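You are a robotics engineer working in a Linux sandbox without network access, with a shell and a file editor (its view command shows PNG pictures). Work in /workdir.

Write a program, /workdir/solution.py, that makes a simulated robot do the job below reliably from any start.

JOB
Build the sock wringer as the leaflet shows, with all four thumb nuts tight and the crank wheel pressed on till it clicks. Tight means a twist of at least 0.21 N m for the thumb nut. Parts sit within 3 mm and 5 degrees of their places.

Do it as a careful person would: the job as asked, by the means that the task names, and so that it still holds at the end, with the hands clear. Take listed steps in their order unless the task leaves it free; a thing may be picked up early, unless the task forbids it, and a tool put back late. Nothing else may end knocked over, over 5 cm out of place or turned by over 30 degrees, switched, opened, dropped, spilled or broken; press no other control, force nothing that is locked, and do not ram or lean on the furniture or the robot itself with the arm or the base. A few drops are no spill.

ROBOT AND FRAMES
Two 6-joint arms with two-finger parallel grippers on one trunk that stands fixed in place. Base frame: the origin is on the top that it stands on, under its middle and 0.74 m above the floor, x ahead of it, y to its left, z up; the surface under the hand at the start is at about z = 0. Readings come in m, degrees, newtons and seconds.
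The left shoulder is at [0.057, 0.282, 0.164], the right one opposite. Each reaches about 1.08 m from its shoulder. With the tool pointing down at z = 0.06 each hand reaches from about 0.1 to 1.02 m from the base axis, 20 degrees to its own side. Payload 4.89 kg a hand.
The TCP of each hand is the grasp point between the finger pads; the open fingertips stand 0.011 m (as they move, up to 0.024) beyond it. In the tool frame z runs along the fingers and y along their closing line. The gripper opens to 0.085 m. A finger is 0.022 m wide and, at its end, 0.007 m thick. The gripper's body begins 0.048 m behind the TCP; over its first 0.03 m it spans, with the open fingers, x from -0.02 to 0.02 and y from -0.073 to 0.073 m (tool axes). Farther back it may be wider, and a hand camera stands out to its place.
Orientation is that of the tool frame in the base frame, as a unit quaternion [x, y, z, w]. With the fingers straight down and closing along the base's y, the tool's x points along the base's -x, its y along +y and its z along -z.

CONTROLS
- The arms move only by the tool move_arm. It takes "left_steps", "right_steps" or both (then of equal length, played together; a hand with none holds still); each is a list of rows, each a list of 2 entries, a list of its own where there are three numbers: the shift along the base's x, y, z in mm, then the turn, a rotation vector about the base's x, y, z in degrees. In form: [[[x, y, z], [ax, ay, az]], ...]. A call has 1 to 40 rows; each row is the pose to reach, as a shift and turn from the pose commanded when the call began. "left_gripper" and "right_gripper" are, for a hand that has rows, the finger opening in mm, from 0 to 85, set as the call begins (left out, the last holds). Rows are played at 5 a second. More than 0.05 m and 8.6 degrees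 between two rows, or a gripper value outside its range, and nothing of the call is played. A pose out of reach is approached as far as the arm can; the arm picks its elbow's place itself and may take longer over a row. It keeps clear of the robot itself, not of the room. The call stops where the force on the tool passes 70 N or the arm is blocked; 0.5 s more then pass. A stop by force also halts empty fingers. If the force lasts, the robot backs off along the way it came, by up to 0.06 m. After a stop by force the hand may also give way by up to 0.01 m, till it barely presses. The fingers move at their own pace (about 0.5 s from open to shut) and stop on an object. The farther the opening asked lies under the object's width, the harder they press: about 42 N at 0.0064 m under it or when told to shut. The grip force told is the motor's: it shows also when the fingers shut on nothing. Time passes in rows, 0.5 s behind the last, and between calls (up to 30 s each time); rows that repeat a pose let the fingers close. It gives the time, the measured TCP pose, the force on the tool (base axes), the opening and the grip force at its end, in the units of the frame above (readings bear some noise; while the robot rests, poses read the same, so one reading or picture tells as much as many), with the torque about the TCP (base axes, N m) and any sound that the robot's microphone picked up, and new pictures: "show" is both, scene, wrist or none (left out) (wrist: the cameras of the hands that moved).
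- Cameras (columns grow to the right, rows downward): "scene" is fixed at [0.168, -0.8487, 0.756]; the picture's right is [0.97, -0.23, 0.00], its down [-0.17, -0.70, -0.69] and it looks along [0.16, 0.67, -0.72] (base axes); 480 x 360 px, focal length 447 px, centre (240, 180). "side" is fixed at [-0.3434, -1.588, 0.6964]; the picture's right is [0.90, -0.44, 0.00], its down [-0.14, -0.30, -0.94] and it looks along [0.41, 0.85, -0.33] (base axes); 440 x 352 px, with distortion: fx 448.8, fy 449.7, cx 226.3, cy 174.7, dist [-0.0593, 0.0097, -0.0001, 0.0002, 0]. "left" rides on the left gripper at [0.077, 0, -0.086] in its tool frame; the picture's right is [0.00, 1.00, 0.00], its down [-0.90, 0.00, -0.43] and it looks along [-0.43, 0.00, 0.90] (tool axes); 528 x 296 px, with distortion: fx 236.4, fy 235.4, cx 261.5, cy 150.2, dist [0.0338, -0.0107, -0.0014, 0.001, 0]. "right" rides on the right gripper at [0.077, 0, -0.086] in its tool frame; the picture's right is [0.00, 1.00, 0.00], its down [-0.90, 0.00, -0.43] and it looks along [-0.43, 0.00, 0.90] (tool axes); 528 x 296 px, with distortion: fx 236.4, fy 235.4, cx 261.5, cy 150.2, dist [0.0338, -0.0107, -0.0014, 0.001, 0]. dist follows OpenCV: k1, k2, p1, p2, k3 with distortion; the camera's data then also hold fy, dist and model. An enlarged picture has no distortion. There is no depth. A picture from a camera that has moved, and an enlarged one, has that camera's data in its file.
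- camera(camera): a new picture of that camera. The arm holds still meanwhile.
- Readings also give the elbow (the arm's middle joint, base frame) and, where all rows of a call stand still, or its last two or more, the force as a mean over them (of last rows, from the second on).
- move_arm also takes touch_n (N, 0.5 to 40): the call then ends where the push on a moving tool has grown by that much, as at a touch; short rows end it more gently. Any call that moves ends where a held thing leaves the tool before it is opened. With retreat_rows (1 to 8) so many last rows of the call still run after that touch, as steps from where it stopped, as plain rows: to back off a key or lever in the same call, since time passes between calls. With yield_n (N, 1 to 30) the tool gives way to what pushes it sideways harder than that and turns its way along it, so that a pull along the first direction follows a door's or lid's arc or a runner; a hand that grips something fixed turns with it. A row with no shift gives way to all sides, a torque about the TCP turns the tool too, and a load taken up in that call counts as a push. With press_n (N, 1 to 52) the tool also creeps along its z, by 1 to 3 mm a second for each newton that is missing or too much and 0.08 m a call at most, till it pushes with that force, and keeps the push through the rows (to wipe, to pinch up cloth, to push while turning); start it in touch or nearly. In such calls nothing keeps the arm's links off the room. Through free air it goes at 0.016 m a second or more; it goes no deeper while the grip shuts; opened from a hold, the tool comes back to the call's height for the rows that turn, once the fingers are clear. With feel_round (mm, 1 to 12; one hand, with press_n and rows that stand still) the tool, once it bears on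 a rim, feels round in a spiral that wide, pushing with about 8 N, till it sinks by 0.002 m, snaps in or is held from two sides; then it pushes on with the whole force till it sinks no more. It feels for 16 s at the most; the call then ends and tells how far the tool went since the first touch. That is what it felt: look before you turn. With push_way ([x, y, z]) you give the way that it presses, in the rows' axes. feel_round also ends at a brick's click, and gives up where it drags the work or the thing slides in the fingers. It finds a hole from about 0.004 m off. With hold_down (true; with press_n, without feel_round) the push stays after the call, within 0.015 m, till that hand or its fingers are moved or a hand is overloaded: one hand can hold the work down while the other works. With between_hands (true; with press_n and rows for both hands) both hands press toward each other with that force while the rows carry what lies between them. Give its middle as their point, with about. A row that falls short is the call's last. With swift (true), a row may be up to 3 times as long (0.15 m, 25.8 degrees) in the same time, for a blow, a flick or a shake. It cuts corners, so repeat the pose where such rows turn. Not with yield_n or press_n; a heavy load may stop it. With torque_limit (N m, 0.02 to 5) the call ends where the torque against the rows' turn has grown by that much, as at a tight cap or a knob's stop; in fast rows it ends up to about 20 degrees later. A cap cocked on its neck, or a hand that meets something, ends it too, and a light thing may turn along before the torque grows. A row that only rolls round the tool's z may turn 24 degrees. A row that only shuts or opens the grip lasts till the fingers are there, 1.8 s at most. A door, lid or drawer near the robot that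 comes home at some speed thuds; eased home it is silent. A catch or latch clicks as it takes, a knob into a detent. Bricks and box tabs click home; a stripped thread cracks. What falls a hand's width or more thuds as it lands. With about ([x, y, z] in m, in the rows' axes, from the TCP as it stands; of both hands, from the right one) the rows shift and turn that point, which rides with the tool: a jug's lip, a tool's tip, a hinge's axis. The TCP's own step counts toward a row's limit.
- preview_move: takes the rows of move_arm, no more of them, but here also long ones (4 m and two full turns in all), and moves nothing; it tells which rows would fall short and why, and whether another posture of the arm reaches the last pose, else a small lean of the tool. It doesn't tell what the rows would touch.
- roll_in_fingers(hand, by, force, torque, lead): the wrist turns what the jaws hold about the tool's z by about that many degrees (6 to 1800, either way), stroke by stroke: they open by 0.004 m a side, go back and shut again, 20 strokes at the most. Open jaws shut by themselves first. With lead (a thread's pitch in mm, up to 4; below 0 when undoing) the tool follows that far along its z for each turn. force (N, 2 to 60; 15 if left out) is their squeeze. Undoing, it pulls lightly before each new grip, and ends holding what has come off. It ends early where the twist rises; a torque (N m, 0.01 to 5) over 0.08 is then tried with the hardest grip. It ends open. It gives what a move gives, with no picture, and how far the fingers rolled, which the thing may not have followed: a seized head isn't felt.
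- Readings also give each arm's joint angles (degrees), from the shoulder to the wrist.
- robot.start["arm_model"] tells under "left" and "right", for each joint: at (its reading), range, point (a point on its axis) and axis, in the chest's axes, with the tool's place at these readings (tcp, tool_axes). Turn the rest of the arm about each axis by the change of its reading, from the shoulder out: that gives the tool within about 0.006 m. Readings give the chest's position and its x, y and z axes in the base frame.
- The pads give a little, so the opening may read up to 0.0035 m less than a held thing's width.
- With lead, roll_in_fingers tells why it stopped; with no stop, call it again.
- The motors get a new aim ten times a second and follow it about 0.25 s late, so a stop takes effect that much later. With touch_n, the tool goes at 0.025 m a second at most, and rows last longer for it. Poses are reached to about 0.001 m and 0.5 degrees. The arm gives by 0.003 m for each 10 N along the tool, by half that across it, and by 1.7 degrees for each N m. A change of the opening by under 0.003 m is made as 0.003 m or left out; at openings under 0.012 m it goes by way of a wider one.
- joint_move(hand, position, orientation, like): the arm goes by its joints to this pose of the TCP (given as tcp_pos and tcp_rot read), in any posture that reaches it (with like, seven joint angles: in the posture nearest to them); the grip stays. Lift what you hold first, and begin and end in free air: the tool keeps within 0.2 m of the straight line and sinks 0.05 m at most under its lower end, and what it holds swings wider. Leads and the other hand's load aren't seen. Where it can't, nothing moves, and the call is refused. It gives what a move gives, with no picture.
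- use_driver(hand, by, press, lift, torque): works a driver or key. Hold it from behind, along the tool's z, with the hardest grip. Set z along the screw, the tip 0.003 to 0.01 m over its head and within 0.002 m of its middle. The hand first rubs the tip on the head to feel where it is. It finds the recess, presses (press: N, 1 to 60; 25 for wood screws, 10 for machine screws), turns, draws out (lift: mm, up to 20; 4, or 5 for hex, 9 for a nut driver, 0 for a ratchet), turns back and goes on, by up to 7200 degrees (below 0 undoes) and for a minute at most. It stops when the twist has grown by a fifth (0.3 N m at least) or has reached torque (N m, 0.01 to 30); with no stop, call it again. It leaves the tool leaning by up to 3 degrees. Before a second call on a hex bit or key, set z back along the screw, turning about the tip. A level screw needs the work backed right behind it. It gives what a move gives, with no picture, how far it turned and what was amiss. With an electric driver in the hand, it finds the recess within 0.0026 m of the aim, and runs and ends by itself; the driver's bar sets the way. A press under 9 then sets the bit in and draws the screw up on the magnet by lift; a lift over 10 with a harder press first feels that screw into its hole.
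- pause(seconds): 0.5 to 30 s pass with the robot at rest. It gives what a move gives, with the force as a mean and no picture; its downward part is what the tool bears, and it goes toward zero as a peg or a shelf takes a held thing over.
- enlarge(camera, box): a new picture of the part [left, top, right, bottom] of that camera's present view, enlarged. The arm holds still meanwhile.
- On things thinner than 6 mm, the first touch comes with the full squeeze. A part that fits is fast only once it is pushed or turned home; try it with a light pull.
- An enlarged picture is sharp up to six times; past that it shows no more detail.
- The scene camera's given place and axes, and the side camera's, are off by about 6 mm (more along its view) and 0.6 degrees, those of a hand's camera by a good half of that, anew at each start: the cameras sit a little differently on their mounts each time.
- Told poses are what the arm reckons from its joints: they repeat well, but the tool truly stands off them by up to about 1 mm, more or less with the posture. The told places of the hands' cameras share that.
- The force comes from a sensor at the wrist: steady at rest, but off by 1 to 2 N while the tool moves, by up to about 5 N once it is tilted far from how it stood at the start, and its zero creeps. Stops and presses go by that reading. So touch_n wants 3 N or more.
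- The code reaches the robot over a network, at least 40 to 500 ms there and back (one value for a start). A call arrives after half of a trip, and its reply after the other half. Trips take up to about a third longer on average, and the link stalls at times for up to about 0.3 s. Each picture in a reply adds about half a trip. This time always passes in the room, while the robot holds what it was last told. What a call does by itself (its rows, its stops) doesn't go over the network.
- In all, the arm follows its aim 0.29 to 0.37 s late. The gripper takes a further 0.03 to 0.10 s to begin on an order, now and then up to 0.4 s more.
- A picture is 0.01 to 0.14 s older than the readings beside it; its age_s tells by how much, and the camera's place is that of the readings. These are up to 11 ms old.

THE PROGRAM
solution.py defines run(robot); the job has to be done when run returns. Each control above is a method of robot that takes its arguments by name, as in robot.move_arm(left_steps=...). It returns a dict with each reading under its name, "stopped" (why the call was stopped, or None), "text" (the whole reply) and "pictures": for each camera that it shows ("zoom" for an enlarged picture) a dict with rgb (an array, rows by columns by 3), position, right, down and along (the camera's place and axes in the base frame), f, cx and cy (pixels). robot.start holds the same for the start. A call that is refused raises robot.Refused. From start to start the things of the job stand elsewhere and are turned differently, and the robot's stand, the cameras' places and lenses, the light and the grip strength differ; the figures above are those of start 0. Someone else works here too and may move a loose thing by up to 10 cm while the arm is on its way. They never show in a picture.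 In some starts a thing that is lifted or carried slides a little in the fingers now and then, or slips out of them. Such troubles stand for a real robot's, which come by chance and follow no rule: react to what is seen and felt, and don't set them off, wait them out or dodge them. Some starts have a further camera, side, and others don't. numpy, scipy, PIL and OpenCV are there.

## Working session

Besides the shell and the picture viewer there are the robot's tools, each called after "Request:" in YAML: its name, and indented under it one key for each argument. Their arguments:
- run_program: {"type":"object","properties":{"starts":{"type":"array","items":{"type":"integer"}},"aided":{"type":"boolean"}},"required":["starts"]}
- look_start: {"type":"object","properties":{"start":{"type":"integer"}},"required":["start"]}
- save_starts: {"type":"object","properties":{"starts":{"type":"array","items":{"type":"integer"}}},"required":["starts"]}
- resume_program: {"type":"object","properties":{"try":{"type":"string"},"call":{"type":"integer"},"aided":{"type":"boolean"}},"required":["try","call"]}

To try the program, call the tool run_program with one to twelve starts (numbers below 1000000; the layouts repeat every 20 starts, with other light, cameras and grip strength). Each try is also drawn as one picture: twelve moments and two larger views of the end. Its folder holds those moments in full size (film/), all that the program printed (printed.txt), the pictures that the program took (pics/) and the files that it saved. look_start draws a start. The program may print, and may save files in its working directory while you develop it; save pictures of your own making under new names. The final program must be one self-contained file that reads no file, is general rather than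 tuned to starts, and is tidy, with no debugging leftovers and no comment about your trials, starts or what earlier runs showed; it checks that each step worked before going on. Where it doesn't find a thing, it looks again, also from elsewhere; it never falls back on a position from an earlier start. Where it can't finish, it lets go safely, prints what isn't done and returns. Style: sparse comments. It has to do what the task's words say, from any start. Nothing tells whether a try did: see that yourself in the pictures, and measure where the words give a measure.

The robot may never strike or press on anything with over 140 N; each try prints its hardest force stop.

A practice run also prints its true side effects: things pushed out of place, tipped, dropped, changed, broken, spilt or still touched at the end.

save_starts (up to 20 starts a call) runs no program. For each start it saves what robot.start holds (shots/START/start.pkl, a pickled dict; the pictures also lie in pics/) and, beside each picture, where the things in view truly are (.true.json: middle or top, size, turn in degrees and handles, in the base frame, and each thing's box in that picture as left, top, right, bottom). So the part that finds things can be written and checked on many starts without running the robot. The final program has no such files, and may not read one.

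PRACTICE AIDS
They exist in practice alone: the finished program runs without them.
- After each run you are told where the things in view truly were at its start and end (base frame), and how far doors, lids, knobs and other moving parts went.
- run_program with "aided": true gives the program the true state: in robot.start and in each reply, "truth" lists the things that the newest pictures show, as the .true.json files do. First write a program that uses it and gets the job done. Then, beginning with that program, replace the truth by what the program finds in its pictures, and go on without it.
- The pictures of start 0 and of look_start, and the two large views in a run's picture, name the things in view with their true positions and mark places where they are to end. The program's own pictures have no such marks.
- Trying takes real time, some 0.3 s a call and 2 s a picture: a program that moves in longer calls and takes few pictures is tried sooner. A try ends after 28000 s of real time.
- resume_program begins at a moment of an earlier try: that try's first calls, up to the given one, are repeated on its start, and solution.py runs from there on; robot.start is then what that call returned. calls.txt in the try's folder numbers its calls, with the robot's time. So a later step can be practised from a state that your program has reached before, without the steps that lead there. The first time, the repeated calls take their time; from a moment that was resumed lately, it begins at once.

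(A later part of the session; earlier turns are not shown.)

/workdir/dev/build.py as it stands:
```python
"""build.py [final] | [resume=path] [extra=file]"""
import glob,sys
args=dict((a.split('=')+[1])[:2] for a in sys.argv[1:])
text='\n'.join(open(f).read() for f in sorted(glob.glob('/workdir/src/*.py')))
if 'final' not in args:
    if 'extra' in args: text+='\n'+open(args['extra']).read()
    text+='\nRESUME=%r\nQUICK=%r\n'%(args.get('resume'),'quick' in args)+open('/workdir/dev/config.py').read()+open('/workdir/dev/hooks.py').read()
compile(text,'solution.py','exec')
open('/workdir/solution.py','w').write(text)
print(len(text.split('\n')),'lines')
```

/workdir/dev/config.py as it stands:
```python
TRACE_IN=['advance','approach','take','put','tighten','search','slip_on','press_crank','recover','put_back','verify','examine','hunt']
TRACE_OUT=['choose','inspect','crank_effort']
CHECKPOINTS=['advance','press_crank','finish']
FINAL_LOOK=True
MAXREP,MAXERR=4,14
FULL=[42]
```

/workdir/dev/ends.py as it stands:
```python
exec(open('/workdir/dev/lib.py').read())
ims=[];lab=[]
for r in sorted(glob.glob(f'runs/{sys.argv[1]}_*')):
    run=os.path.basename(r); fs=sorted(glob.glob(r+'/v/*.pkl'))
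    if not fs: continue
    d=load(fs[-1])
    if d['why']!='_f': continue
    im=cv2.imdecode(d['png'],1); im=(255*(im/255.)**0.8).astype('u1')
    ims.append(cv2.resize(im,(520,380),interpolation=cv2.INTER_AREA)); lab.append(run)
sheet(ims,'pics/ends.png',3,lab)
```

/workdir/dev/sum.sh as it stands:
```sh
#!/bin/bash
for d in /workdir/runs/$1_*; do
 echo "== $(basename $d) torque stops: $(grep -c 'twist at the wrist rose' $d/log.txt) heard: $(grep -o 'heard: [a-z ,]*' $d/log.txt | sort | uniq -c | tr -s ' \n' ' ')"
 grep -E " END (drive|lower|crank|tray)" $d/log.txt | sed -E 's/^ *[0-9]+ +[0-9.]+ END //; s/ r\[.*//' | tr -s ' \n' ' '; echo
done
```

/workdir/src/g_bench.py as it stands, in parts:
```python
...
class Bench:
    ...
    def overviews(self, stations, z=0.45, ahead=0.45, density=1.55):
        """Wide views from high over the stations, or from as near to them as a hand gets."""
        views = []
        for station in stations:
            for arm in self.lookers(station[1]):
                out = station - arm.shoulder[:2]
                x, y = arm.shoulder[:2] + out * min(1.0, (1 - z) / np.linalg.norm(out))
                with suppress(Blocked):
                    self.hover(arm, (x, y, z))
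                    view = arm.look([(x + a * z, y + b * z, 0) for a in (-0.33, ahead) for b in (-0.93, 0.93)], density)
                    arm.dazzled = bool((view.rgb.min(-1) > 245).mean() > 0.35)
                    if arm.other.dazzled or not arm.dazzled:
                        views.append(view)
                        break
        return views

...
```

```bash
cd /workdir && sed -i 's|min(1.0, (1 - z) / np.linalg.norm(out))|min(1.0, 0.6 / np.linalg.norm(out))|' src/g_bench.py && sed -n 95,116p src/g_bench.py && (timeout 400 python3 dev/t62.py bridge tray 2>&1 | cut -c1-150) && sed -n '/^def make_bridge/,/^def make_nut/p;/^def make_tray/,/^def /p' src/b_shapes.py
```

```text
        raise Blocked("no hand gets a view")

    def overviews(self, stations, z=0.45, ahead=0.45, density=1.55):
        """Wide views from high over the stations, or from as near to them as a hand gets."""
        views = []
        for station in stations:
            for arm in self.lookers(station[1]):
                out = station - arm.shoulder[:2]
                x, y = arm.shoulder[:2] + out * min(1.0, 0.6 / np.linalg.norm(out))
                with suppress(Blocked):
                    self.hover(arm, (x, y, z))
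                    view = arm.look([(x + a * z, y + b * z, 0) for a in (-0.33, ahead) for b in (-0.93, 0.93)], density)
                    arm.dazzled = bool((view.rgb.min(-1) > 245).mean() > 0.35)
                    if arm.other.dazzled or not arm.dazzled:
                        views.append(view)
                        break
        return views

    def find(self, names, views, region=TABLE):
        """Adds the things of these kinds that the views show and that are not yet known."""
        for name in [name for name in names if region is FAR_SIDE or name != "leaflet"]:
            count = KINDS[name].count - len(self.named(name))
bridge tilt 0 (0.338, 0.128) l16:0>0 F0(0s)
bridge tilt 0 (0.25, -0.12) r16:0>0 F0(0s)
bridge tilt 0 (0.36, -0.34) r16:0>0 F0(0s)
bridge tilt 163 (0.338, 0.128) FAIL
bridge tilt 163 (0.25, -0.12) FAIL
bridge tilt 163 (0.36, -0.34) FAIL
tray tilt 0 (0.338, 0.128) l56:0>0 F0(0s)
tray tilt 0 (0.25, -0.12) r56:0>0 F0(0s)
tray tilt 0 (0.36, -0.34) r56:0>0 F0(0s)
def make_bridge():
    s = Shape(4)
    for side in (-1, 1):
        s.box((side * STUD_X, 0, 0), (18, 80, 10))
        for face in (-1, 1):
            s.line((-71, side * 11, face * 5), (71, side * 11, face * 5), side * EY, face * EZ)
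    s.box((0, 0, 0), (150, 22, 10), edges=False)
    s.box((0, 0, 9), (100, 16, 16), fillet=2)
    s.holes(list(itertools.product((-STUD_X, STUD_X), (-STUD_Y, STUD_Y))), (-5, 5), 3.6)
    return s.done()


def make_tray():
def make_tray():
    s = Shape(4)
    s = Shape(4)
    s.box((0, 0, 0), (128, 56, 10), edges=False)
    s.box((0, 0, 0), (128, 56, 10), edges=False)
    for side, face in itertools.product((-1, 1), repeat=2):
    for side, face in itertools.product((-1, 1), repeat=2):
        s.line((-57, side * 28, face * 5), (57, side * 28, face * 5), side * EY, face * EZ, fillet=0.8)
        s.line((-57, side * 28, face * 5), (57, side * 28, face * 5), side * EY, face * EZ, fillet=0.8)
        s.line((side * 64, -21, face * 5), (side * 64, 21, face * 5), side * EX, face * EZ, fillet=0.8)
        s.line((side * 64, -21, face * 5), (side * 64, 21, face * 5), side * EX, face * EZ, fillet=0.8)
    return s.done()
    return s.done()




def make_crank():
def make_crank():
    s = Shape(3)
    s.drum(0, 0, -6, 6, 26.9, fillet=1.3)
    s.drum(0, 0, -18, -6, 10, rims=(True, False), skin=False)
    s.drum(18, 0, 6, 28.3, 5.3, rims=(False, False), skin=False, sides=False)
    s.outline(18, 0, 7, 25, 5.2, 6.3, 2)
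    s.ring(np.array([18, 0, 28.3]), 6.3, 1, weight=2, fillet=3)
    return s.done()


def make_board(length, width):
    s = Shape(12)
    s.box((0, 0, 0), (length, width, BOARD))
    s.done(0.05)
    s.boxes = [(np.array([0, 0, BOARD / 2 - 50]) * MM, np.array([length / 2, width / 2, 50]) * MM)]
    return s


def make_leaflet():
    s = Shape(12)
    s.box((0, 0, 0), (2, 420, 297))
    s.done(0.05)
    s.boxes.append((np.array([0.06, 0, -0.06]), np.array([0.06, 0.21, 0.1])))
    return s


@dataclass
class Kind:
    """A kind of thing. Its tint is a middle and a spread (see View.tints); its rests are the
    ways it can lie: axis and degrees of tilt, and the span of headings that look different.
    Its flip turns it over into a pose that is easily mistaken for it."""
    shape: Shape
    count: int
    tint: tuple
    rests: list
    round: bool = False
    flip: np.ndarray = None


OVER = turn(EX, 180)
GREEN = ((-0.28, -0.17, -0.3), (0.19, 0.13, 1.5))
SLATE = ((-0.02, 0.03, -0.4), (0.07, 0.07, 0.5))
KINDS = {
    "leaflet": Kind(make_leaflet(), 1, ((0.05, -0.07, 0.6), (0.12, 0.12, 0.55)), [(EY, 30, 20)]),
    "base": Kind(make_base(), 1, GREEN, [(EX, 0, 180)]),
    "roller board": Kind(make_board(320, 250), 1, SLATE, [(EX, 0, 180)]),
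    "parts board": Kind(make_board(300, 250), 1, SLATE, [(EX, 0, 180)]),
    "drive roller": Kind(make_roller(True), 1, ((0.7, -0.09, -0.5), (0.35, 0.16, 1.5)), [(EY, 90, 360)], True, OVER),
    "lower roller": Kind(make_roller(False), 1, ((0.11, -0.2, 0.1), (0.09, 0.11, 1.2)), [(EY, 90, 180)], True),
    "bridge": Kind(make_bridge(), 1, GREEN, [(EX, 0, 180)]),
    "tray": Kind(make_tray(), 1, ((0.04, -0.04, 0.6), (0.09, 0.09, 0.55)), [(EX, 0, 180)]),
    "block": Kind(make_block(), 4, ((0.26, -0.35, 0), (0.16, 0.15, 2)), [(EX, 0, 180), (EX, 90, 360)], False, OVER),
    "crank": Kind(make_crank(), 1, ((0.01, 0, -0.9), (0.09, 0.09, 0.8)),
                  [(EX, 0, 360)] + [(turn(EZ, spin)[:3, 1], 36, 360) for spin in range(0, 360, 72)], False, OVER),
    "nut": Kind(make_nut(), 4, ((0.17, -0.6, 0), (0.2, 0.33, 2)),
                [(EY, 0, 1), (EY, 40, 360), (EY, 180, 1)], True, shift(z=5 * MM) @ OVER),
    "spring": Kind(make_spring(), 4, ((0.6, -0.53, -0.3), (0.27, 0.25, 2)),
                   [(EY, 0, 1), (EY, 30, 360), (EY, 90, 180)], True),
    "plate": Kind(make_plate(), 2, ((0.03, -0.02, 0.3), (0.13, 0.13, 1.2)), [(EX, 0, 180)]),
}
SHAPES = {name: kind.shape for name, kind in KINDS.items()}
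BOARDS = ("roller board", "parts board")
FIXTURES = ("leaflet", "base", *BOARDS)
```

```bash
cd /workdir && python3 dev/build.py && python3 -m pyflakes solution.py 2>/dev/null | head; (nohup sh -c 'while true; do free -m | sed -n 2p; sleep 30; done' > /tmp/mem.log 2>&1 &) ; sleep 1
```

```text
2540 lines
```

Request:
run_program:
  starts: [49,116,138,120,123,124,126,129,131,133,137,135]

```text
start 49: the program ran to its end; ended at 2396 s after 1101 calls; force stops 0; side effects: none; picture: runs/037_start49/film.png
truly, at the start (base frame, m): wringer base middle [0.345, -0.03, 0.069], turned -90.0 degrees; bearing block middle [0.445, 0.336, 0.027], turned -90.0 degrees; rubber spring middle [0.296, 0.259, 0.016], turned -11.0 degrees; bearing block middle [0.445, 0.282, 0.027], turned -90.0 degrees; rubber spring middle [0.403, 0.375, 0.016], turned 102.0 degrees; bearing block middle [0.445, 0.228, 0.027], turned -90.0 degrees; rubber spring middle [0.461, 0.114, 0.008], turned -4.0 degrees; bearing block middle [0.429, 0.147, 0.027], turned 8.0 degrees; rubber spring middle [0.279, 0.168, 0.016], turned -90.0 degrees; keeper plate middle [0.362, 0.306, 0.013], turned -27.0 degrees; keeper plate middle [0.345, 0.195, 0.013], turned 0.0 degrees; lower roller middle [0.222, -0.325, 0.026], turned 180.0 degrees; drive roller middle [0.29, -0.333, 0.026], turned 180.0 degrees; top bridge middle [0.378, -0.325, 0.019], turned -90.0 degrees; drip tray middle [0.512, -0.32, 0.013], turned -167.0 degrees; thumb nut middle [0.189, 0.379, 0.012], turned -94.0 degrees
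truly, at the end (base frame, m): wringer base middle [0.344, -0.03, 0.069], turned -90.0 degrees; bearing block middle [0.344, 0.05, 0.034], turned -90.0 degrees; rubber spring middle [0.315, 0.051, 0.108], turned -39.0 degrees; bearing block middle [0.345, -0.11, 0.034], turned -90.0 degrees; rubber spring middle [0.373, 0.051, 0.108], turned 141.0 degrees; bearing block middle [0.344, -0.11, 0.071], turned -90.0 degrees; rubber spring middle [0.316, -0.11, 0.108], turned 169.0 degrees; bearing block middle [0.344, 0.05, 0.071], turned 90.0 degrees; rubber spring middle [0.374, -0.11, 0.108], turned -115.0 degrees; keeper plate middle [0.345, -0.11, 0.095], turned -90.0 degrees; keeper plate middle [0.344, 0.05, 0.095], turned -90.0 degrees; lower roller middle [0.344, -0.03, 0.046], turned -180.0 degrees; drive roller middle [0.345, -0.021, 0.083], turned 180.0 degrees; top bridge middle [0.344, -0.029, 0.127], turned -90.0 degrees; drip tray middle [0.344, -0.03, 0.021], turned 90.0 degrees; thumb nut middle [0.315, -0.11, 0.133], turned 130.0 degrees
705 s: the part slipped out of the fingers
797 s: the spring was not gripped
894 s: the spring was not gripped
calls 1101 sim 2396 real 5494 cpu 357

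start 116: the program ran to its end; ended at 2697 s after 1184 calls; force stops 0; side effects: none; picture: runs/037_start116/film.png
truly, at the start (base frame, m): wringer base middle [0.345, -0.13, 0.069], turned -90.0 degrees; bearing block middle [0.336, 0.203, 0.027], turned 104.0 degrees; rubber spring middle [0.437, 0.041, 0.016], turned 59.0 degrees; bearing block middle [0.342, 0.0, 0.009], turned 100.0 degrees; rubber spring middle [0.418, 0.142, 0.016], turned -115.0 degrees; bearing block middle [0.508, 0.193, 0.025], turned 110.0 degrees; rubber spring middle [0.446, 0.298, 0.008], turned -172.0 degrees; bearing block middle [0.445, 0.074, 0.027], turned -90.0 degrees; rubber spring middle [0.478, 0.037, 0.016], turned 62.0 degrees; keeper plate middle [0.358, 0.289, 0.012], turned 153.0 degrees; keeper plate middle [0.345, 0.095, 0.013], turned 0.0 degrees; lower roller middle [0.222, -0.425, 0.026], turned -180.0 degrees; drive roller middle [0.29, -0.433, 0.026], turned -180.0 degrees; top bridge middle [0.378, -0.425, 0.019], turned -90.0 degrees; drip tray middle [0.507, -0.44, 0.013], turned 102.0 degrees; thumb nut middle [0.223, 0.245, 0.016], turned -90.0 degrees
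truly, at the end (base frame, m): wringer base middle [0.344, -0.13, 0.069], turned -90.0 degrees; bearing block middle [0.343, -0.21, 0.071], turned -90.0 degrees; rubber spring middle [0.373, -0.05, 0.108], turned 0.0 degrees; bearing block middle [0.343, -0.05, 0.071], turned 90.0 degrees; rubber spring middle [0.373, -0.21, 0.108], turned -131.0 degrees; bearing block middle [0.344, -0.21, 0.034], turned 90.0 degrees; rubber spring middle [0.315, -0.211, 0.108], turned -158.0 degrees; bearing block middle [0.345, -0.05, 0.034], turned -90.0 degrees; rubber spring middle [0.314, -0.05, 0.108], turned 7.0 degrees; keeper plate middle [0.344, -0.211, 0.095], turned 90.0 degrees; keeper plate middle [0.343, -0.05, 0.095], turned -91.0 degrees; lower roller middle [0.344, -0.13, 0.046], turned 0.0 degrees; drive roller middle [0.343, -0.122, 0.083], turned 0.0 degrees; top bridge middle [0.343, -0.131, 0.127], turned -90.0 degrees; drip tray middle [0.344, -0.131, 0.021], turned -90.0 degrees; thumb nut middle [0.373, -0.21, 0.133], turned -111.0 degrees
131 s: the part slipped out of the fingers
231 s: the part slipped out of the fingers
423 s: the part slipped out of the fingers
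791 s: the part slipped out of the fingers
873 s: a pose was out of reach
calls 1184 sim 2697 real 5808 cpu 268

start 138: the program ran to its end; ended at 2339 s after 1002 calls; force stops 0; side effects: none; picture: runs/037_start138/film.png
truly, at the start (base frame, m): wringer base middle [0.344, -0.135, 0.069], turned -86.0 degrees; bearing block middle [0.445, 0.236, 0.027], turned -90.0 degrees; rubber spring middle [0.291, 0.291, 0.011], turned 101.0 degrees; bearing block middle [0.462, 0.182, 0.027], turned -107.0 degrees; rubber spring middle [0.369, 0.294, 0.008], turned -178.0 degrees; bearing block middle [0.445, 0.128, 0.027], turned -90.0 degrees; rubber spring middle [0.31, 0.213, 0.016], turned -151.0 degrees; bearing block middle [0.429, 0.054, 0.027], turned -55.0 degrees; rubber spring middle [0.304, 0.175, 0.016], turned 131.0 degrees; keeper plate middle [0.345, 0.215, 0.013], turned 0.0 degrees; keeper plate middle [0.345, 0.095, 0.013], turned 0.0 degrees; lower roller middle [0.222, -0.425, 0.026], turned 180.0 degrees; drive roller middle [0.29, -0.433, 0.026], turned 180.0 degrees; top bridge middle [0.378, -0.425, 0.019], turned -90.0 degrees; drip tray middle [0.477, -0.385, 0.013], turned -90.0 degrees; thumb nut middle [0.223, 0.245, 0.016], turned -90.0 degrees
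truly, at the end (base frame, m): wringer base middle [0.344, -0.135, 0.069], turned -87.0 degrees; bearing block middle [0.34, -0.056, 0.034], turned -87.0 degrees; rubber spring middle [0.378, -0.213, 0.108], turned 114.0 degrees; bearing block middle [0.34, -0.056, 0.071], turned -87.0 degrees; rubber spring middle [0.319, -0.217, 0.108], turned 116.0 degrees; bearing block middle [0.349, -0.216, 0.071], turned -87.0 degrees; rubber spring middle [0.369, -0.054, 0.108], turned 166.0 degrees; bearing block middle [0.349, -0.216, 0.034], turned -87.0 degrees; rubber spring middle [0.311, -0.057, 0.108], turned 119.0 degrees; keeper plate middle [0.349, -0.216, 0.095], turned -87.0 degrees; keeper plate middle [0.34, -0.056, 0.095], turned -87.0 degrees; lower roller middle [0.344, -0.135, 0.046], turned 3.0 degrees; drive roller middle [0.344, -0.13, 0.083], turned -177.0 degrees; top bridge middle [0.344, -0.135, 0.127], turned -87.0 degrees; drip tray middle [0.345, -0.135, 0.021], turned -87.0 degrees; thumb nut middle [0.369, -0.054, 0.133], turned -110.0 degrees
1555 s: the part slipped out of the fingers
calls 1002 sim 2339 real 5266 cpu 378

start 120: the program ran to its end; ended at 1875 s after 810 calls; force stops 0; side effects: none; picture: runs/037_start120/film.png
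truly, at the start (base frame, m): wringer base middle [0.34, -0.141, 0.069], turned -83.0 degrees; bearing block middle [0.411, 0.268, 0.027], turned 64.0 degrees; rubber spring middle [0.31, 0.208, 0.016], turned 0.0 degrees; bearing block middle [0.445, 0.182, 0.027], turned -90.0 degrees; rubber spring middle [0.305, 0.116, 0.016], turned 79.0 degrees; bearing block middle [0.425, 0.131, 0.027], turned 120.0 degrees; rubber spring middle [0.382, 0.192, 0.016], turned 9.0 degrees; bearing block middle [0.445, 0.074, 0.027], turned -90.0 degrees; rubber spring middle [0.48, 0.279, 0.016], turned -107.0 degrees; keeper plate middle [0.332, 0.282, 0.013], turned -2.0 degrees; keeper plate middle [0.345, 0.095, 0.013], turned 0.0 degrees; lower roller middle [0.222, -0.425, 0.026], turned 180.0 degrees; drive roller middle [0.29, -0.433, 0.026], turned 180.0 degrees; top bridge middle [0.378, -0.425, 0.019], turned -90.0 degrees; drip tray middle [0.477, -0.385, 0.013], turned -90.0 degrees; thumb nut middle [0.223, 0.245, 0.016], turned -90.0 degrees
truly, at the end (base frame, m): wringer base middle [0.339, -0.141, 0.069], turned -83.0 degrees; bearing block middle [0.35, -0.221, 0.071], turned -83.0 degrees; rubber spring middle [0.301, -0.065, 0.108], turned -34.0 degrees; bearing block middle [0.33, -0.062, 0.071], turned -83.0 degrees; rubber spring middle [0.378, -0.216, 0.108], turned 62.0 degrees; bearing block middle [0.349, -0.221, 0.034], turned 97.0 degrees; rubber spring middle [0.358, -0.057, 0.108], turned -49.0 degrees; bearing block middle [0.33, -0.061, 0.034], turned -83.0 degrees; rubber spring middle [0.32, -0.224, 0.108], turned -134.0 degrees; keeper plate middle [0.35, -0.221, 0.095], turned -83.0 degrees; keeper plate middle [0.33, -0.062,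 0.095], turned -83.0 degrees; lower roller middle [0.339, -0.142, 0.046], turned 7.0 degrees; drive roller middle [0.341, -0.149, 0.083], turned 7.0 degrees; top bridge middle [0.339, -0.141, 0.127], turned -83.0 degrees; drip tray middle [0.339, -0.141, 0.021], turned -83.0 degrees; thumb nut middle [0.358, -0.058, 0.133], turned -105.0 degrees
468 s: the plate was not gripped
calls 810 sim 1875 real 4559 cpu 210

start 123: the program ran to its end; ended at 1961 s after 912 calls; force stops 0; side effects: none; picture: runs/037_start123/film.png
truly, at the start (base frame, m): wringer base middle [0.38, -0.153, 0.069], turned 118.0 degrees; bearing block middle [0.486, 0.26, 0.027], turned -170.0 degrees; rubber spring middle [0.45, 0.016, 0.008], turned 176.0 degrees; bearing block middle [0.445, 0.182, 0.027], turned -90.0 degrees; rubber spring middle [0.282, 0.235, 0.016], turned -112.0 degrees; bearing block middle [0.445, 0.128, 0.027], turned -90.0 degrees; rubber spring middle [0.417, 0.031, 0.016], turned 101.0 degrees; bearing block middle [0.445, 0.074, 0.027], turned -90.0 degrees; rubber spring middle [0.383, 0.294, 0.008], turned 176.0 degrees; keeper plate middle [0.357, 0.19, 0.013], turned 18.0 degrees; keeper plate middle [0.345, 0.095, 0.013], turned 0.0 degrees; lower roller middle [0.222, -0.425, 0.026], turned 180.0 degrees; drive roller middle [0.29, -0.433, 0.026], turned 180.0 degrees; top bridge middle [0.378, -0.425, 0.019], turned -90.0 degrees; drip tray middle [0.477, -0.385, 0.013], turned -90.0 degrees; thumb nut middle [0.223, 0.245, 0.016], turned -90.0 degrees
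truly, at the end (base frame, m): wringer base middle [0.377, -0.149, 0.069], turned 119.0 degrees; bearing block middle [0.415, -0.22, 0.071], turned -62.0 degrees; rubber spring middle [0.39, -0.233, 0.108], turned -84.0 degrees; bearing block middle [0.339, -0.079, 0.034], turned -61.0 degrees; rubber spring middle [0.364, -0.065, 0.108], turned -146.0 degrees; bearing block middle [0.339, -0.08, 0.071], turned -62.0 degrees; rubber spring middle [0.314, -0.093, 0.108], turned 41.0 degrees; bearing block middle [0.416, -0.22, 0.034], turned -61.0 degrees; rubber spring middle [0.441, -0.205, 0.108], turned 99.0 degrees; keeper plate middle [0.416, -0.219, 0.095], turned -61.0 degrees; keeper plate middle [0.339, -0.079, 0.095], turned -62.0 degrees; lower roller middle [0.377, -0.149, 0.046], turned 29.0 degrees; drive roller middle [0.381, -0.156, 0.083], turned 29.0 degrees; top bridge middle [0.378, -0.15, 0.127], turned -61.0 degrees; drip tray middle [0.377, -0.15, 0.021], turned -61.0 degrees; thumb nut middle [0.364, -0.065, 0.133], turned -112.0 degrees
773 s: the spring was not gripped
calls 912 sim 1960 real 4687 cpu 219

start 124: the program ran to its end; ended at 1991 s after 805 calls; force stops 0; side effects: none; picture: runs/037_start124/film.png
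truly, at the start (base frame, m): wringer base middle [0.35, -0.035, 0.069], turned -80.0 degrees; bearing block middle [0.501, 0.378, 0.026], turned -62.0 degrees; rubber spring middle [0.246, 0.351, 0.016], turned -38.0 degrees; bearing block middle [0.391, 0.377, 0.027], turned 141.0 degrees; rubber spring middle [0.377, 0.281, 0.016], turned -84.0 degrees; bearing block middle [0.499, 0.283, 0.026], turned 59.0 degrees; rubber spring middle [0.374, 0.11, 0.008], turned 10.0 degrees; bearing block middle [0.443, 0.141, 0.027], turned -130.0 degrees; rubber spring middle [0.306, 0.281, 0.016], turned 14.0 degrees; keeper plate middle [0.314, 0.374, 0.013], turned -167.0 degrees; keeper plate middle [0.345, 0.195, 0.013], turned 0.0 degrees; lower roller middle [0.222, -0.325, 0.026], turned 180.0 degrees; drive roller middle [0.29, -0.333, 0.026], turned 180.0 degrees; top bridge middle [0.378, -0.325, 0.019], turned -90.0 degrees; drip tray middle [0.477, -0.285, 0.013], turned -90.0 degrees; thumb nut middle [0.187, 0.355, 0.011], turned 138.0 degrees
truly, at the end (base frame, m): wringer base middle [0.353, -0.032, 0.069], turned -78.0 degrees; bearing block middle [0.37, -0.11, 0.034], turned -78.0 degrees; rubber spring middle [0.398, -0.105, 0.108], turned -55.0 degrees; bearing block middle [0.336, 0.046, 0.071], turned 102.0 degrees; rubber spring middle [0.308, 0.04, 0.108], turned -145.0 degrees; bearing block middle [0.37, -0.111, 0.071], turned 102.0 degrees; rubber spring middle [0.34, -0.117, 0.108], turned -43.0 degrees; bearing block middle [0.336, 0.046, 0.034], turned -78.0 degrees; rubber spring middle [0.365, 0.052, 0.108], turned -14.0 degrees; keeper plate middle [0.37, -0.111, 0.095], turned 102.0 degrees; keeper plate middle [0.337, 0.045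, 0.095], turned -78.0 degrees; lower roller middle [0.353, -0.032, 0.046], turned 12.0 degrees; drive roller middle [0.355, -0.04, 0.083], turned -168.0 degrees; top bridge middle [0.353, -0.033, 0.127], turned -78.0 degrees; drip tray middle [0.353, -0.033, 0.021], turned -78.0 degrees; thumb nut middle [0.341, -0.117, 0.133], turned -3.0 degrees
calls 805 sim 1991 real 5044 cpu 200

start 126: the program ran to its end; ended at 2272 s after 1128 calls; force stops 0; side effects: none; picture: runs/037_start126/film.png
truly, at the start (base frame, m): wringer base middle [0.342, -0.099, 0.069], turned -89.0 degrees; bearing block middle [0.532, 0.283, 0.009], turned 179.0 degrees; rubber spring middle [0.379, 0.152, 0.016], turned -154.0 degrees; bearing block middle [0.445, 0.182, 0.027], turned -90.0 degrees; rubber spring middle [0.275, 0.276, 0.016], turned -121.0 degrees; bearing block middle [0.445, 0.128, 0.027], turned -90.0 degrees; rubber spring middle [0.38, 0.294, 0.008], turned 4.0 degrees; bearing block middle [0.463, 0.038, 0.027], turned 90.0 degrees; rubber spring middle [0.284, 0.223, 0.016], turned 63.0 degrees; keeper plate middle [0.36, 0.218, 0.013], turned 26.0 degrees; keeper plate middle [0.345, 0.095, 0.013], turned 0.0 degrees; lower roller middle [0.222, -0.425, 0.026], turned 180.0 degrees; drive roller middle [0.29, -0.433, 0.026], turned 180.0 degrees; top bridge middle [0.378, -0.425, 0.019], turned -90.0 degrees; drip tray middle [0.477, -0.385, 0.013], turned -90.0 degrees; thumb nut middle [0.125, 0.284, 0.008], turned 104.0 degrees
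truly, at the end (base frame, m): wringer base middle [0.341, -0.101, 0.069], turned -88.0 degrees; bearing block middle [0.343, -0.182, 0.071], turned -88.0 degrees; rubber spring middle [0.309, -0.023, 0.108], turned 131.0 degrees; bearing block middle [0.339, -0.021, 0.034], turned -89.0 degrees; rubber spring middle [0.372, -0.181, 0.108], turned -162.0 degrees; bearing block middle [0.338, -0.021, 0.071], turned -88.0 degrees; rubber spring middle [0.314, -0.182, 0.108], turned -36.0 degrees; bearing block middle [0.344, -0.182, 0.034], turned 91.0 degrees; rubber spring middle [0.368, -0.02, 0.108], turned 32.0 degrees; keeper plate middle [0.343, -0.182, 0.095], turned -88.0 degrees; keeper plate middle [0.338, -0.022, 0.095], turned -88.0 degrees; lower roller middle [0.342, -0.101, 0.046], turned -179.0 degrees; drive roller middle [0.341, -0.094, 0.083], turned 1.0 degrees; top bridge middle [0.341, -0.102, 0.127], turned -88.0 degrees; drip tray middle [0.342, -0.101, 0.021], turned -88.0 degrees; thumb nut middle [0.314, -0.182, 0.133], turned 95.0 degrees
174 s: the part slipped out of the fingers
200 s: no way to take the tray was found
563 s: the block was not gripped
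calls 1128 sim 2271 real 5223 cpu 221

start 129: the program ran to its end; ended at 2166 s after 962 calls; force stops 0; side effects: none; picture: runs/037_start129/film.png
truly, at the start (base frame, m): wringer base middle [0.345, -0.03, 0.069], turned -90.0 degrees; bearing block middle [0.445, 0.336, 0.027], turned -90.0 degrees; rubber spring middle [0.296, 0.259, 0.016], turned -11.0 degrees; bearing block middle [0.445, 0.282, 0.027], turned -90.0 degrees; rubber spring middle [0.403, 0.375, 0.016], turned 102.0 degrees; bearing block middle [0.445, 0.228, 0.027], turned -90.0 degrees; rubber spring middle [0.461, 0.114, 0.008], turned -4.0 degrees; bearing block middle [0.429, 0.147, 0.027], turned 8.0 degrees; rubber spring middle [0.279, 0.168, 0.016], turned -90.0 degrees; keeper plate middle [0.362, 0.306, 0.013], turned -27.0 degrees; keeper plate middle [0.345, 0.195, 0.013], turned 0.0 degrees; lower roller middle [0.222, -0.325, 0.026], turned 180.0 degrees; drive roller middle [0.29, -0.333, 0.026], turned 180.0 degrees; top bridge middle [0.378, -0.325, 0.019], turned -90.0 degrees; drip tray middle [0.512, -0.32, 0.013], turned -167.0 degrees; thumb nut middle [0.189, 0.379, 0.012], turned -94.0 degrees
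truly, at the end (base frame, m): wringer base middle [0.342, -0.031, 0.069], turned -89.0 degrees; bearing block middle [0.343, -0.112, 0.034], turned -90.0 degrees; rubber spring middle [0.371, 0.049, 0.108], turned -24.0 degrees; bearing block middle [0.341, 0.049, 0.034], turned -89.0 degrees; rubber spring middle [0.372, -0.111, 0.108], turned 24.0 degrees; bearing block middle [0.341, 0.048, 0.071], turned -89.0 degrees; rubber spring middle [0.314, -0.112, 0.108], turned -160.0 degrees; bearing block middle [0.343, -0.112, 0.071], turned 91.0 degrees; rubber spring middle [0.313, 0.048, 0.108], turned -127.0 degrees; keeper plate middle [0.343, -0.111, 0.095], turned -91.0 degrees; keeper plate middle [0.342, 0.049, 0.095], turned -89.0 degrees; lower roller middle [0.342, -0.032, 0.046], turned -179.0 degrees; drive roller middle [0.342, -0.025, 0.083], turned -179.0 degrees; top bridge middle [0.342, -0.031, 0.127], turned -89.0 degrees; drip tray middle [0.343, -0.032, 0.021], turned -89.0 degrees; thumb nut middle [0.314, -0.112, 0.133], turned 147.0 degrees
1447 s: the nut was not gripped
calls 962 sim 2166 real 5545 cpu 260

start 131: the program ran to its end; ended at 2251 s after 1116 calls; force stops 0; side effects: none; picture: runs/037_start131/film.png
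truly, at the start (base frame, m): wringer base middle [0.39, -0.14, 0.069], turned 55.0 degrees; bearing block middle [0.463, 0.001, 0.009], turned 101.0 degrees; rubber spring middle [0.431, 0.238, 0.016], turned -91.0 degrees; bearing block middle [0.445, 0.182, 0.027], turned -90.0 degrees; rubber spring middle [0.379, 0.156, 0.016], turned -2.0 degrees; bearing block middle [0.455, 0.147, 0.027], turned 90.0 degrees; rubber spring middle [0.488, 0.077, 0.016], turned -143.0 degrees; bearing block middle [0.378, 0.315, 0.009], turned -18.0 degrees; rubber spring middle [0.378, 0.01, 0.008], turned 4.0 degrees; keeper plate middle [0.471, 0.279, 0.013], turned 165.0 degrees; keeper plate middle [0.345, 0.095, 0.013], turned 0.0 degrees; lower roller middle [0.222, -0.425, 0.026], turned 180.0 degrees; drive roller middle [0.29, -0.433, 0.026], turned 180.0 degrees; top bridge middle [0.378, -0.425, 0.019], turned -90.0 degrees; drip tray middle [0.477, -0.385, 0.013], turned -90.0 degrees; thumb nut middle [0.161, 0.275, 0.008], turned -18.0 degrees
truly, at the end (base frame, m): wringer base middle [0.387, -0.143, 0.069], turned 55.0 degrees; bearing block middle [0.433, -0.077, 0.071], turned 55.0 degrees; rubber spring middle [0.457, -0.094, 0.108], turned -171.0 degrees; bearing block middle [0.433, -0.076, 0.034], turned -125.0 degrees; rubber spring middle [0.365, -0.226, 0.108], turned -85.0 degrees; bearing block middle [0.341, -0.209, 0.034], turned 55.0 degrees; rubber spring middle [0.409, -0.061, 0.108], turned 151.0 degrees; bearing block middle [0.341, -0.209, 0.071], turned 55.0 degrees; rubber spring middle [0.318, -0.193, 0.108], turned -55.0 degrees; keeper plate middle [0.433, -0.077, 0.095], turned -125.0 degrees; keeper plate middle [0.342,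 -0.209, 0.095], turned 55.0 degrees; lower roller middle [0.387, -0.143, 0.046], turned 145.0 degrees; drive roller middle [0.391, -0.136, 0.083], turned -35.0 degrees; top bridge middle [0.387, -0.142, 0.127], turned 55.0 degrees; drip tray middle [0.387, -0.142, 0.021], turned -124.0 degrees; thumb nut middle [0.365, -0.225, 0.133], turned 158.0 degrees
361 s: a pose was out of reach
467 s: the part slipped out of the fingers
871 s: the part slipped out of the fingers
calls 1116 sim 2251 real 5367 cpu 217

start 133: the program ran to its end; ended at 1944 s after 791 calls; force stops 0; side effects: none; picture: runs/037_start133/film.png
truly, at the start (base frame, m): wringer base middle [0.377, -0.132, 0.069], turned -97.0 degrees; bearing block middle [0.41, 0.243, 0.027], turned -143.0 degrees; rubber spring middle [0.341, 0.177, 0.016], turned -56.0 degrees; bearing block middle [0.445, 0.182, 0.027], turned -90.0 degrees; rubber spring middle [0.343, 0.297, 0.008], turned -180.0 degrees; bearing block middle [0.445, 0.128, 0.027], turned -90.0 degrees; rubber spring middle [0.333, 0.234, 0.016], turned -29.0 degrees; bearing block middle [0.448, 0.064, 0.027], turned -2.0 degrees; rubber spring middle [0.279, 0.068, 0.016], turned -90.0 degrees; keeper plate middle [0.473, 0.277, 0.013], turned 6.0 degrees; keeper plate middle [0.345, 0.095, 0.013], turned 0.0 degrees; lower roller middle [0.222, -0.425, 0.026], turned 180.0 degrees; drive roller middle [0.29, -0.433, 0.026], turned 180.0 degrees; top bridge middle [0.378, -0.425, 0.019], turned -90.0 degrees; drip tray middle [0.477, -0.385, 0.013], turned -90.0 degrees; thumb nut middle [0.155, 0.265, 0.008], turned 167.0 degrees
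truly, at the end (base frame, m): wringer base middle [0.376, -0.133, 0.069], turned -97.0 degrees; bearing block middle [0.385, -0.053, 0.034], turned -97.0 degrees; rubber spring middle [0.337, -0.209, 0.108], turned -92.0 degrees; bearing block middle [0.385, -0.053, 0.071], turned -97.0 degrees; rubber spring middle [0.394, -0.217, 0.108], turned 150.0 degrees; bearing block middle [0.365, -0.212, 0.071], turned -97.0 degrees; rubber spring middle [0.414, -0.057, 0.108], turned -61.0 degrees; bearing block middle [0.366, -0.212, 0.034], turned -97.0 degrees; rubber spring middle [0.356, -0.05, 0.108], turned -142.0 degrees; keeper plate middle [0.385, -0.053, 0.095], turned -97.0 degrees; keeper plate middle [0.366, -0.213, 0.095], turned -97.0 degrees; lower roller middle [0.376, -0.132, 0.046], turned 173.0 degrees; drive roller middle [0.376, -0.125, 0.083], turned -7.0 degrees; top bridge middle [0.376, -0.133, 0.127], turned -97.0 degrees; drip tray middle [0.376, -0.134, 0.021], turned -97.0 degrees; thumb nut middle [0.394, -0.216, 0.133], turned 178.0 degrees
calls 791 sim 1944 real 4883 cpu 199

start 137: the program ran to its end; ended at 2288 s after 938 calls; force stops 0; side effects: none; picture: runs/037_start137/film.png
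truly, at the start (base frame, m): wringer base middle [0.345, -0.13, 0.069], turned -90.0 degrees; bearing block middle [0.445, 0.236, 0.027], turned -90.0 degrees; rubber spring middle [0.262, 0.245, 0.016], turned -49.0 degrees; bearing block middle [0.466, 0.294, 0.024], turned 114.0 degrees; rubber spring middle [0.318, 0.243, 0.016], turned 51.0 degrees; bearing block middle [0.445, 0.128, 0.027], turned -90.0 degrees; rubber spring middle [0.493, 0.035, 0.016], turned -27.0 degrees; bearing block middle [0.445, 0.074, 0.027], turned -90.0 degrees; rubber spring middle [0.372, 0.245, 0.016], turned 0.0 degrees; keeper plate middle [0.348, 0.19, 0.013], turned -95.0 degrees; keeper plate middle [0.345, 0.095, 0.013], turned 0.0 degrees; lower roller middle [0.222, -0.425, 0.026], turned 180.0 degrees; drive roller middle [0.29, -0.433, 0.026], turned 180.0 degrees; top bridge middle [0.378, -0.425, 0.019], turned -90.0 degrees; drip tray middle [0.477, -0.385, 0.013], turned -90.0 degrees; thumb nut middle [0.223, 0.245, 0.016], turned -90.0 degrees
truly, at the end (base frame, m): wringer base middle [0.344, -0.13, 0.069], turned -90.0 degrees; bearing block middle [0.344, -0.05, 0.034], turned -90.0 degrees; rubber spring middle [0.315, -0.211, 0.108], turned -56.0 degrees; bearing block middle [0.345, -0.051, 0.071], turned 90.0 degrees; rubber spring middle [0.373, -0.21, 0.108], turned 23.0 degrees; bearing block middle [0.344, -0.211, 0.071], turned -90.0 degrees; rubber spring middle [0.315, -0.05, 0.108], turned -84.0 degrees; bearing block middle [0.344, -0.211, 0.034], turned -91.0 degrees; rubber spring middle [0.373, -0.051, 0.108], turned -60.0 degrees; keeper plate middle [0.344, -0.21, 0.095], turned -90.0 degrees; keeper plate middle [0.345, -0.05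, 0.095], turned -90.0 degrees; lower roller middle [0.344, -0.13, 0.046], turned 0.0 degrees; drive roller middle [0.345, -0.122, 0.083], turned 0.0 degrees; top bridge middle [0.344, -0.13, 0.127], turned -90.0 degrees; drip tray middle [0.344, -0.131, 0.021], turned -90.0 degrees; thumb nut middle [0.373, -0.21, 0.133], turned -134.0 degrees
127 s: the part slipped out of the fingers
453 s: the part slipped out of the fingers
778 s: the plate was not gripped
calls 938 sim 2288 real 5249 cpu 209

start 135: the program ran to its end; ended at 2527 s after 1080 calls; force stops 0; side effects: none; picture: runs/037_start135/film.png
truly, at the start (base frame, m): wringer base middle [0.365, -0.114, 0.069], turned -4.0 degrees; bearing block middle [0.45, 0.268, 0.027], turned -178.0 degrees; rubber spring middle [0.388, 0.296, 0.008], turned 175.0 degrees; bearing block middle [0.268, 0.291, 0.025], turned -177.0 degrees; rubber spring middle [0.202, 0.289, 0.008], turned -76.0 degrees; bearing block middle [0.49, 0.164, 0.027], turned 135.0 degrees; rubber spring middle [0.306, 0.126, 0.016], turned -61.0 degrees; bearing block middle [0.474, 0.042, 0.027], turned 150.0 degrees; rubber spring middle [0.313, 0.229, 0.016], turned 96.0 degrees; keeper plate middle [0.405, 0.135, 0.013], turned -156.0 degrees; keeper plate middle [0.345, 0.095, 0.013], turned 0.0 degrees; lower roller middle [0.222, -0.425, 0.026], turned 180.0 degrees; drive roller middle [0.29, -0.433, 0.026], turned 180.0 degrees; top bridge middle [0.378, -0.425, 0.019], turned -90.0 degrees; drip tray middle [0.477, -0.385, 0.013], turned -90.0 degrees; thumb nut middle [0.064, 0.25, 0.008], turned 124.0 degrees
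truly, at the end (base frame, m): wringer base middle [0.364, -0.112, 0.069], turned -3.0 degrees; bearing block middle [0.284, -0.107, 0.034], turned 176.0 degrees; rubber spring middle [0.286, -0.079, 0.108], turned 19.0 degrees; bearing block middle [0.444, -0.116, 0.071], turned -3.0 degrees; rubber spring middle [0.443, -0.146, 0.108], turned -138.0 degrees; bearing block middle [0.285, -0.108, 0.071], turned -3.0 degrees; rubber spring middle [0.283, -0.137, 0.108], turned -78.0 degrees; bearing block middle [0.445, -0.117, 0.034], turned 177.0 degrees; rubber spring middle [0.446, -0.088, 0.108], turned 64.0 degrees; keeper plate middle [0.444, -0.117, 0.095], turned 177.0 degrees; keeper plate middle [0.284, -0.108, 0.095], turned -3.0 degrees; lower roller middle [0.365, -0.112, 0.046], turned 86.0 degrees; drive roller middle [0.357, -0.111, 0.083], turned -93.0 degrees; top bridge middle [0.364, -0.113, 0.127], turned -3.0 degrees; drip tray middle [0.364, -0.112, 0.021], turned -4.0 degrees; thumb nut middle [0.443, -0.146, 0.133], turned -39.0 degrees
297 s: the part slipped out of the fingers
577 s: the part slipped out of the fingers
888 s: the part slipped out of the fingers
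calls 1080 sim 2527 real 5555 cpu 241
```

```bash
cd /workdir; pkill -f 'free -m' ; awk '/Mem/{if(min==""||$7<min)min=$7}END{print "min avail",min}' /tmp/mem.log; cp -r src src_bak_037; dev/sum.sh 037; python3 dev/ends.py 037
```

```text
min avail 607
== 037_start116 torque stops: 4 heard:  1 heard: snap 1 heard: thud 
drive roller 0.81 d[-3.12 0.77 3.45] lower roller 0.98 d[ 0.64 -0.11 -0.8 ] crank 0.83 d[-0.83 -0.54 -1.43] tray 0.92 d[-0.52 0.18 3.68] 
== 037_start120 torque stops: 4 heard:  1 heard: snap 
drive roller 0.98 d[-0.08 -0.12 -0.32] lower roller 0.74 d[ 0.29 -0.03 -0.4 ] tray 0.98 d[ 0.58 -0.62 -0.37] crank 0.79 d[ 0.4 0.96 -2.73] 
== 037_start123 torque stops: 4 heard:  1 heard: snap 
drive roller 0.93 d[-0.9 -0.7 0.27] lower roller 0.93 d[-0.23 0.04 -0.36] tray 0.98 d[ 2.26 -0.39 -1.29] crank 0.75 d[-0.24 1.6 -3.81] 
== 037_start124 torque stops: 4 heard:  1 heard: snap 
drive roller 0.95 d[-0.82 0.43 -0.32] lower roller 0.78 d[ 0.11 0.08 -0.06] tray 0.97 d[ 1.27 -1.1 3.12] crank 0.77 d[-0.28 1.18 -1.46] 
== 037_start126 torque stops: 4 heard:  1 heard: snap 1 heard: thud 
drive roller 0.92 d[ 0.9 -1.29 -3.18] lower roller 0.59 d[-0.05 -0.33 0.02] crank 0.76 d[-0.14 -0.4 -2.81] tray 0.95 d[-0.31 0.58 -0.26] 
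== 037_start129 torque stops: 4 heard:  1 heard: snap 
drive roller 0.71 d[0.89 0.94 2.53] lower roller 0.97 d[-0.22 -0.38 -0.08] tray 0.93 d[-0.39 0.74 -0.41] crank 0.85 d[ 1.25 -0.65 -1.45] 
== 037_start131 torque stops: 4 heard:  1 heard: snap 1 heard: thud 
drive roller 0.80 d[ 1.08 -0.73 2.69] lower roller 0.98 d[ 0.5 -0.29 -0.5 ] tray 0.96 d[ 0.99 -0.19 3.43] crank 0.82 d[-0.14 0.75 -0.75] 
== 037_start133 torque stops: 4 heard:  1 heard: snap 
drive roller 0.85 d[ 0.37 0.41 -0.23] lower roller 0.96 d[ 0.54 -0.16 -0.71] tray 0.97 d[ 0.64 -0.61 3.51] crank 0.78 d[ 1.27 0.16 -2.68] 
== 037_start135 torque stops: 4 heard:  1 heard: snap 1 heard: thud 
drive roller 0.83 d[ 1.58 -0.53 -2.23] lower roller 0.96 d[ 1.99 -0.39 -2.46] tray 0.93 d[-0.34 -0.2 -0.16] crank 0.84 d[ 0.44 -1.27 -4.21] 
== 037_start137 torque stops: 4 heard:  1 heard: snap 1 heard: thud 
drive roller 0.89 d[-0.24 0.55 -0.37] lower roller 0.94 d[-0.77 -0.63 -0.37] crank 0.81 d[-0.68 1.03 -0.32] tray 0.94 d[-0.8 -0.07 3.61] 
== 037_start138 torque stops: 4 heard:  1 heard: snap 1 heard: thud 
drive roller 0.90 d[1.55 0.28 0.7 ] lower roller 0.92 d[-0.34 0.16 -0.32] tray 0.95 d[-0.47 0.4 -0.4 ] crank 0.87 d[ 1.97 0.17 -0.11] 
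== 037_start49 torque stops: 4 heard:  1 heard: snap 1 heard: thud 
drive roller 0.85 d[0.34 0.06 0.72] lower roller 0.98 d[-0.06 0.41 0.16] tray 0.98 d[ 0.65 0.25 -0.26] crank 0.53 d[ 0.1 -1.48 5.18] 
```

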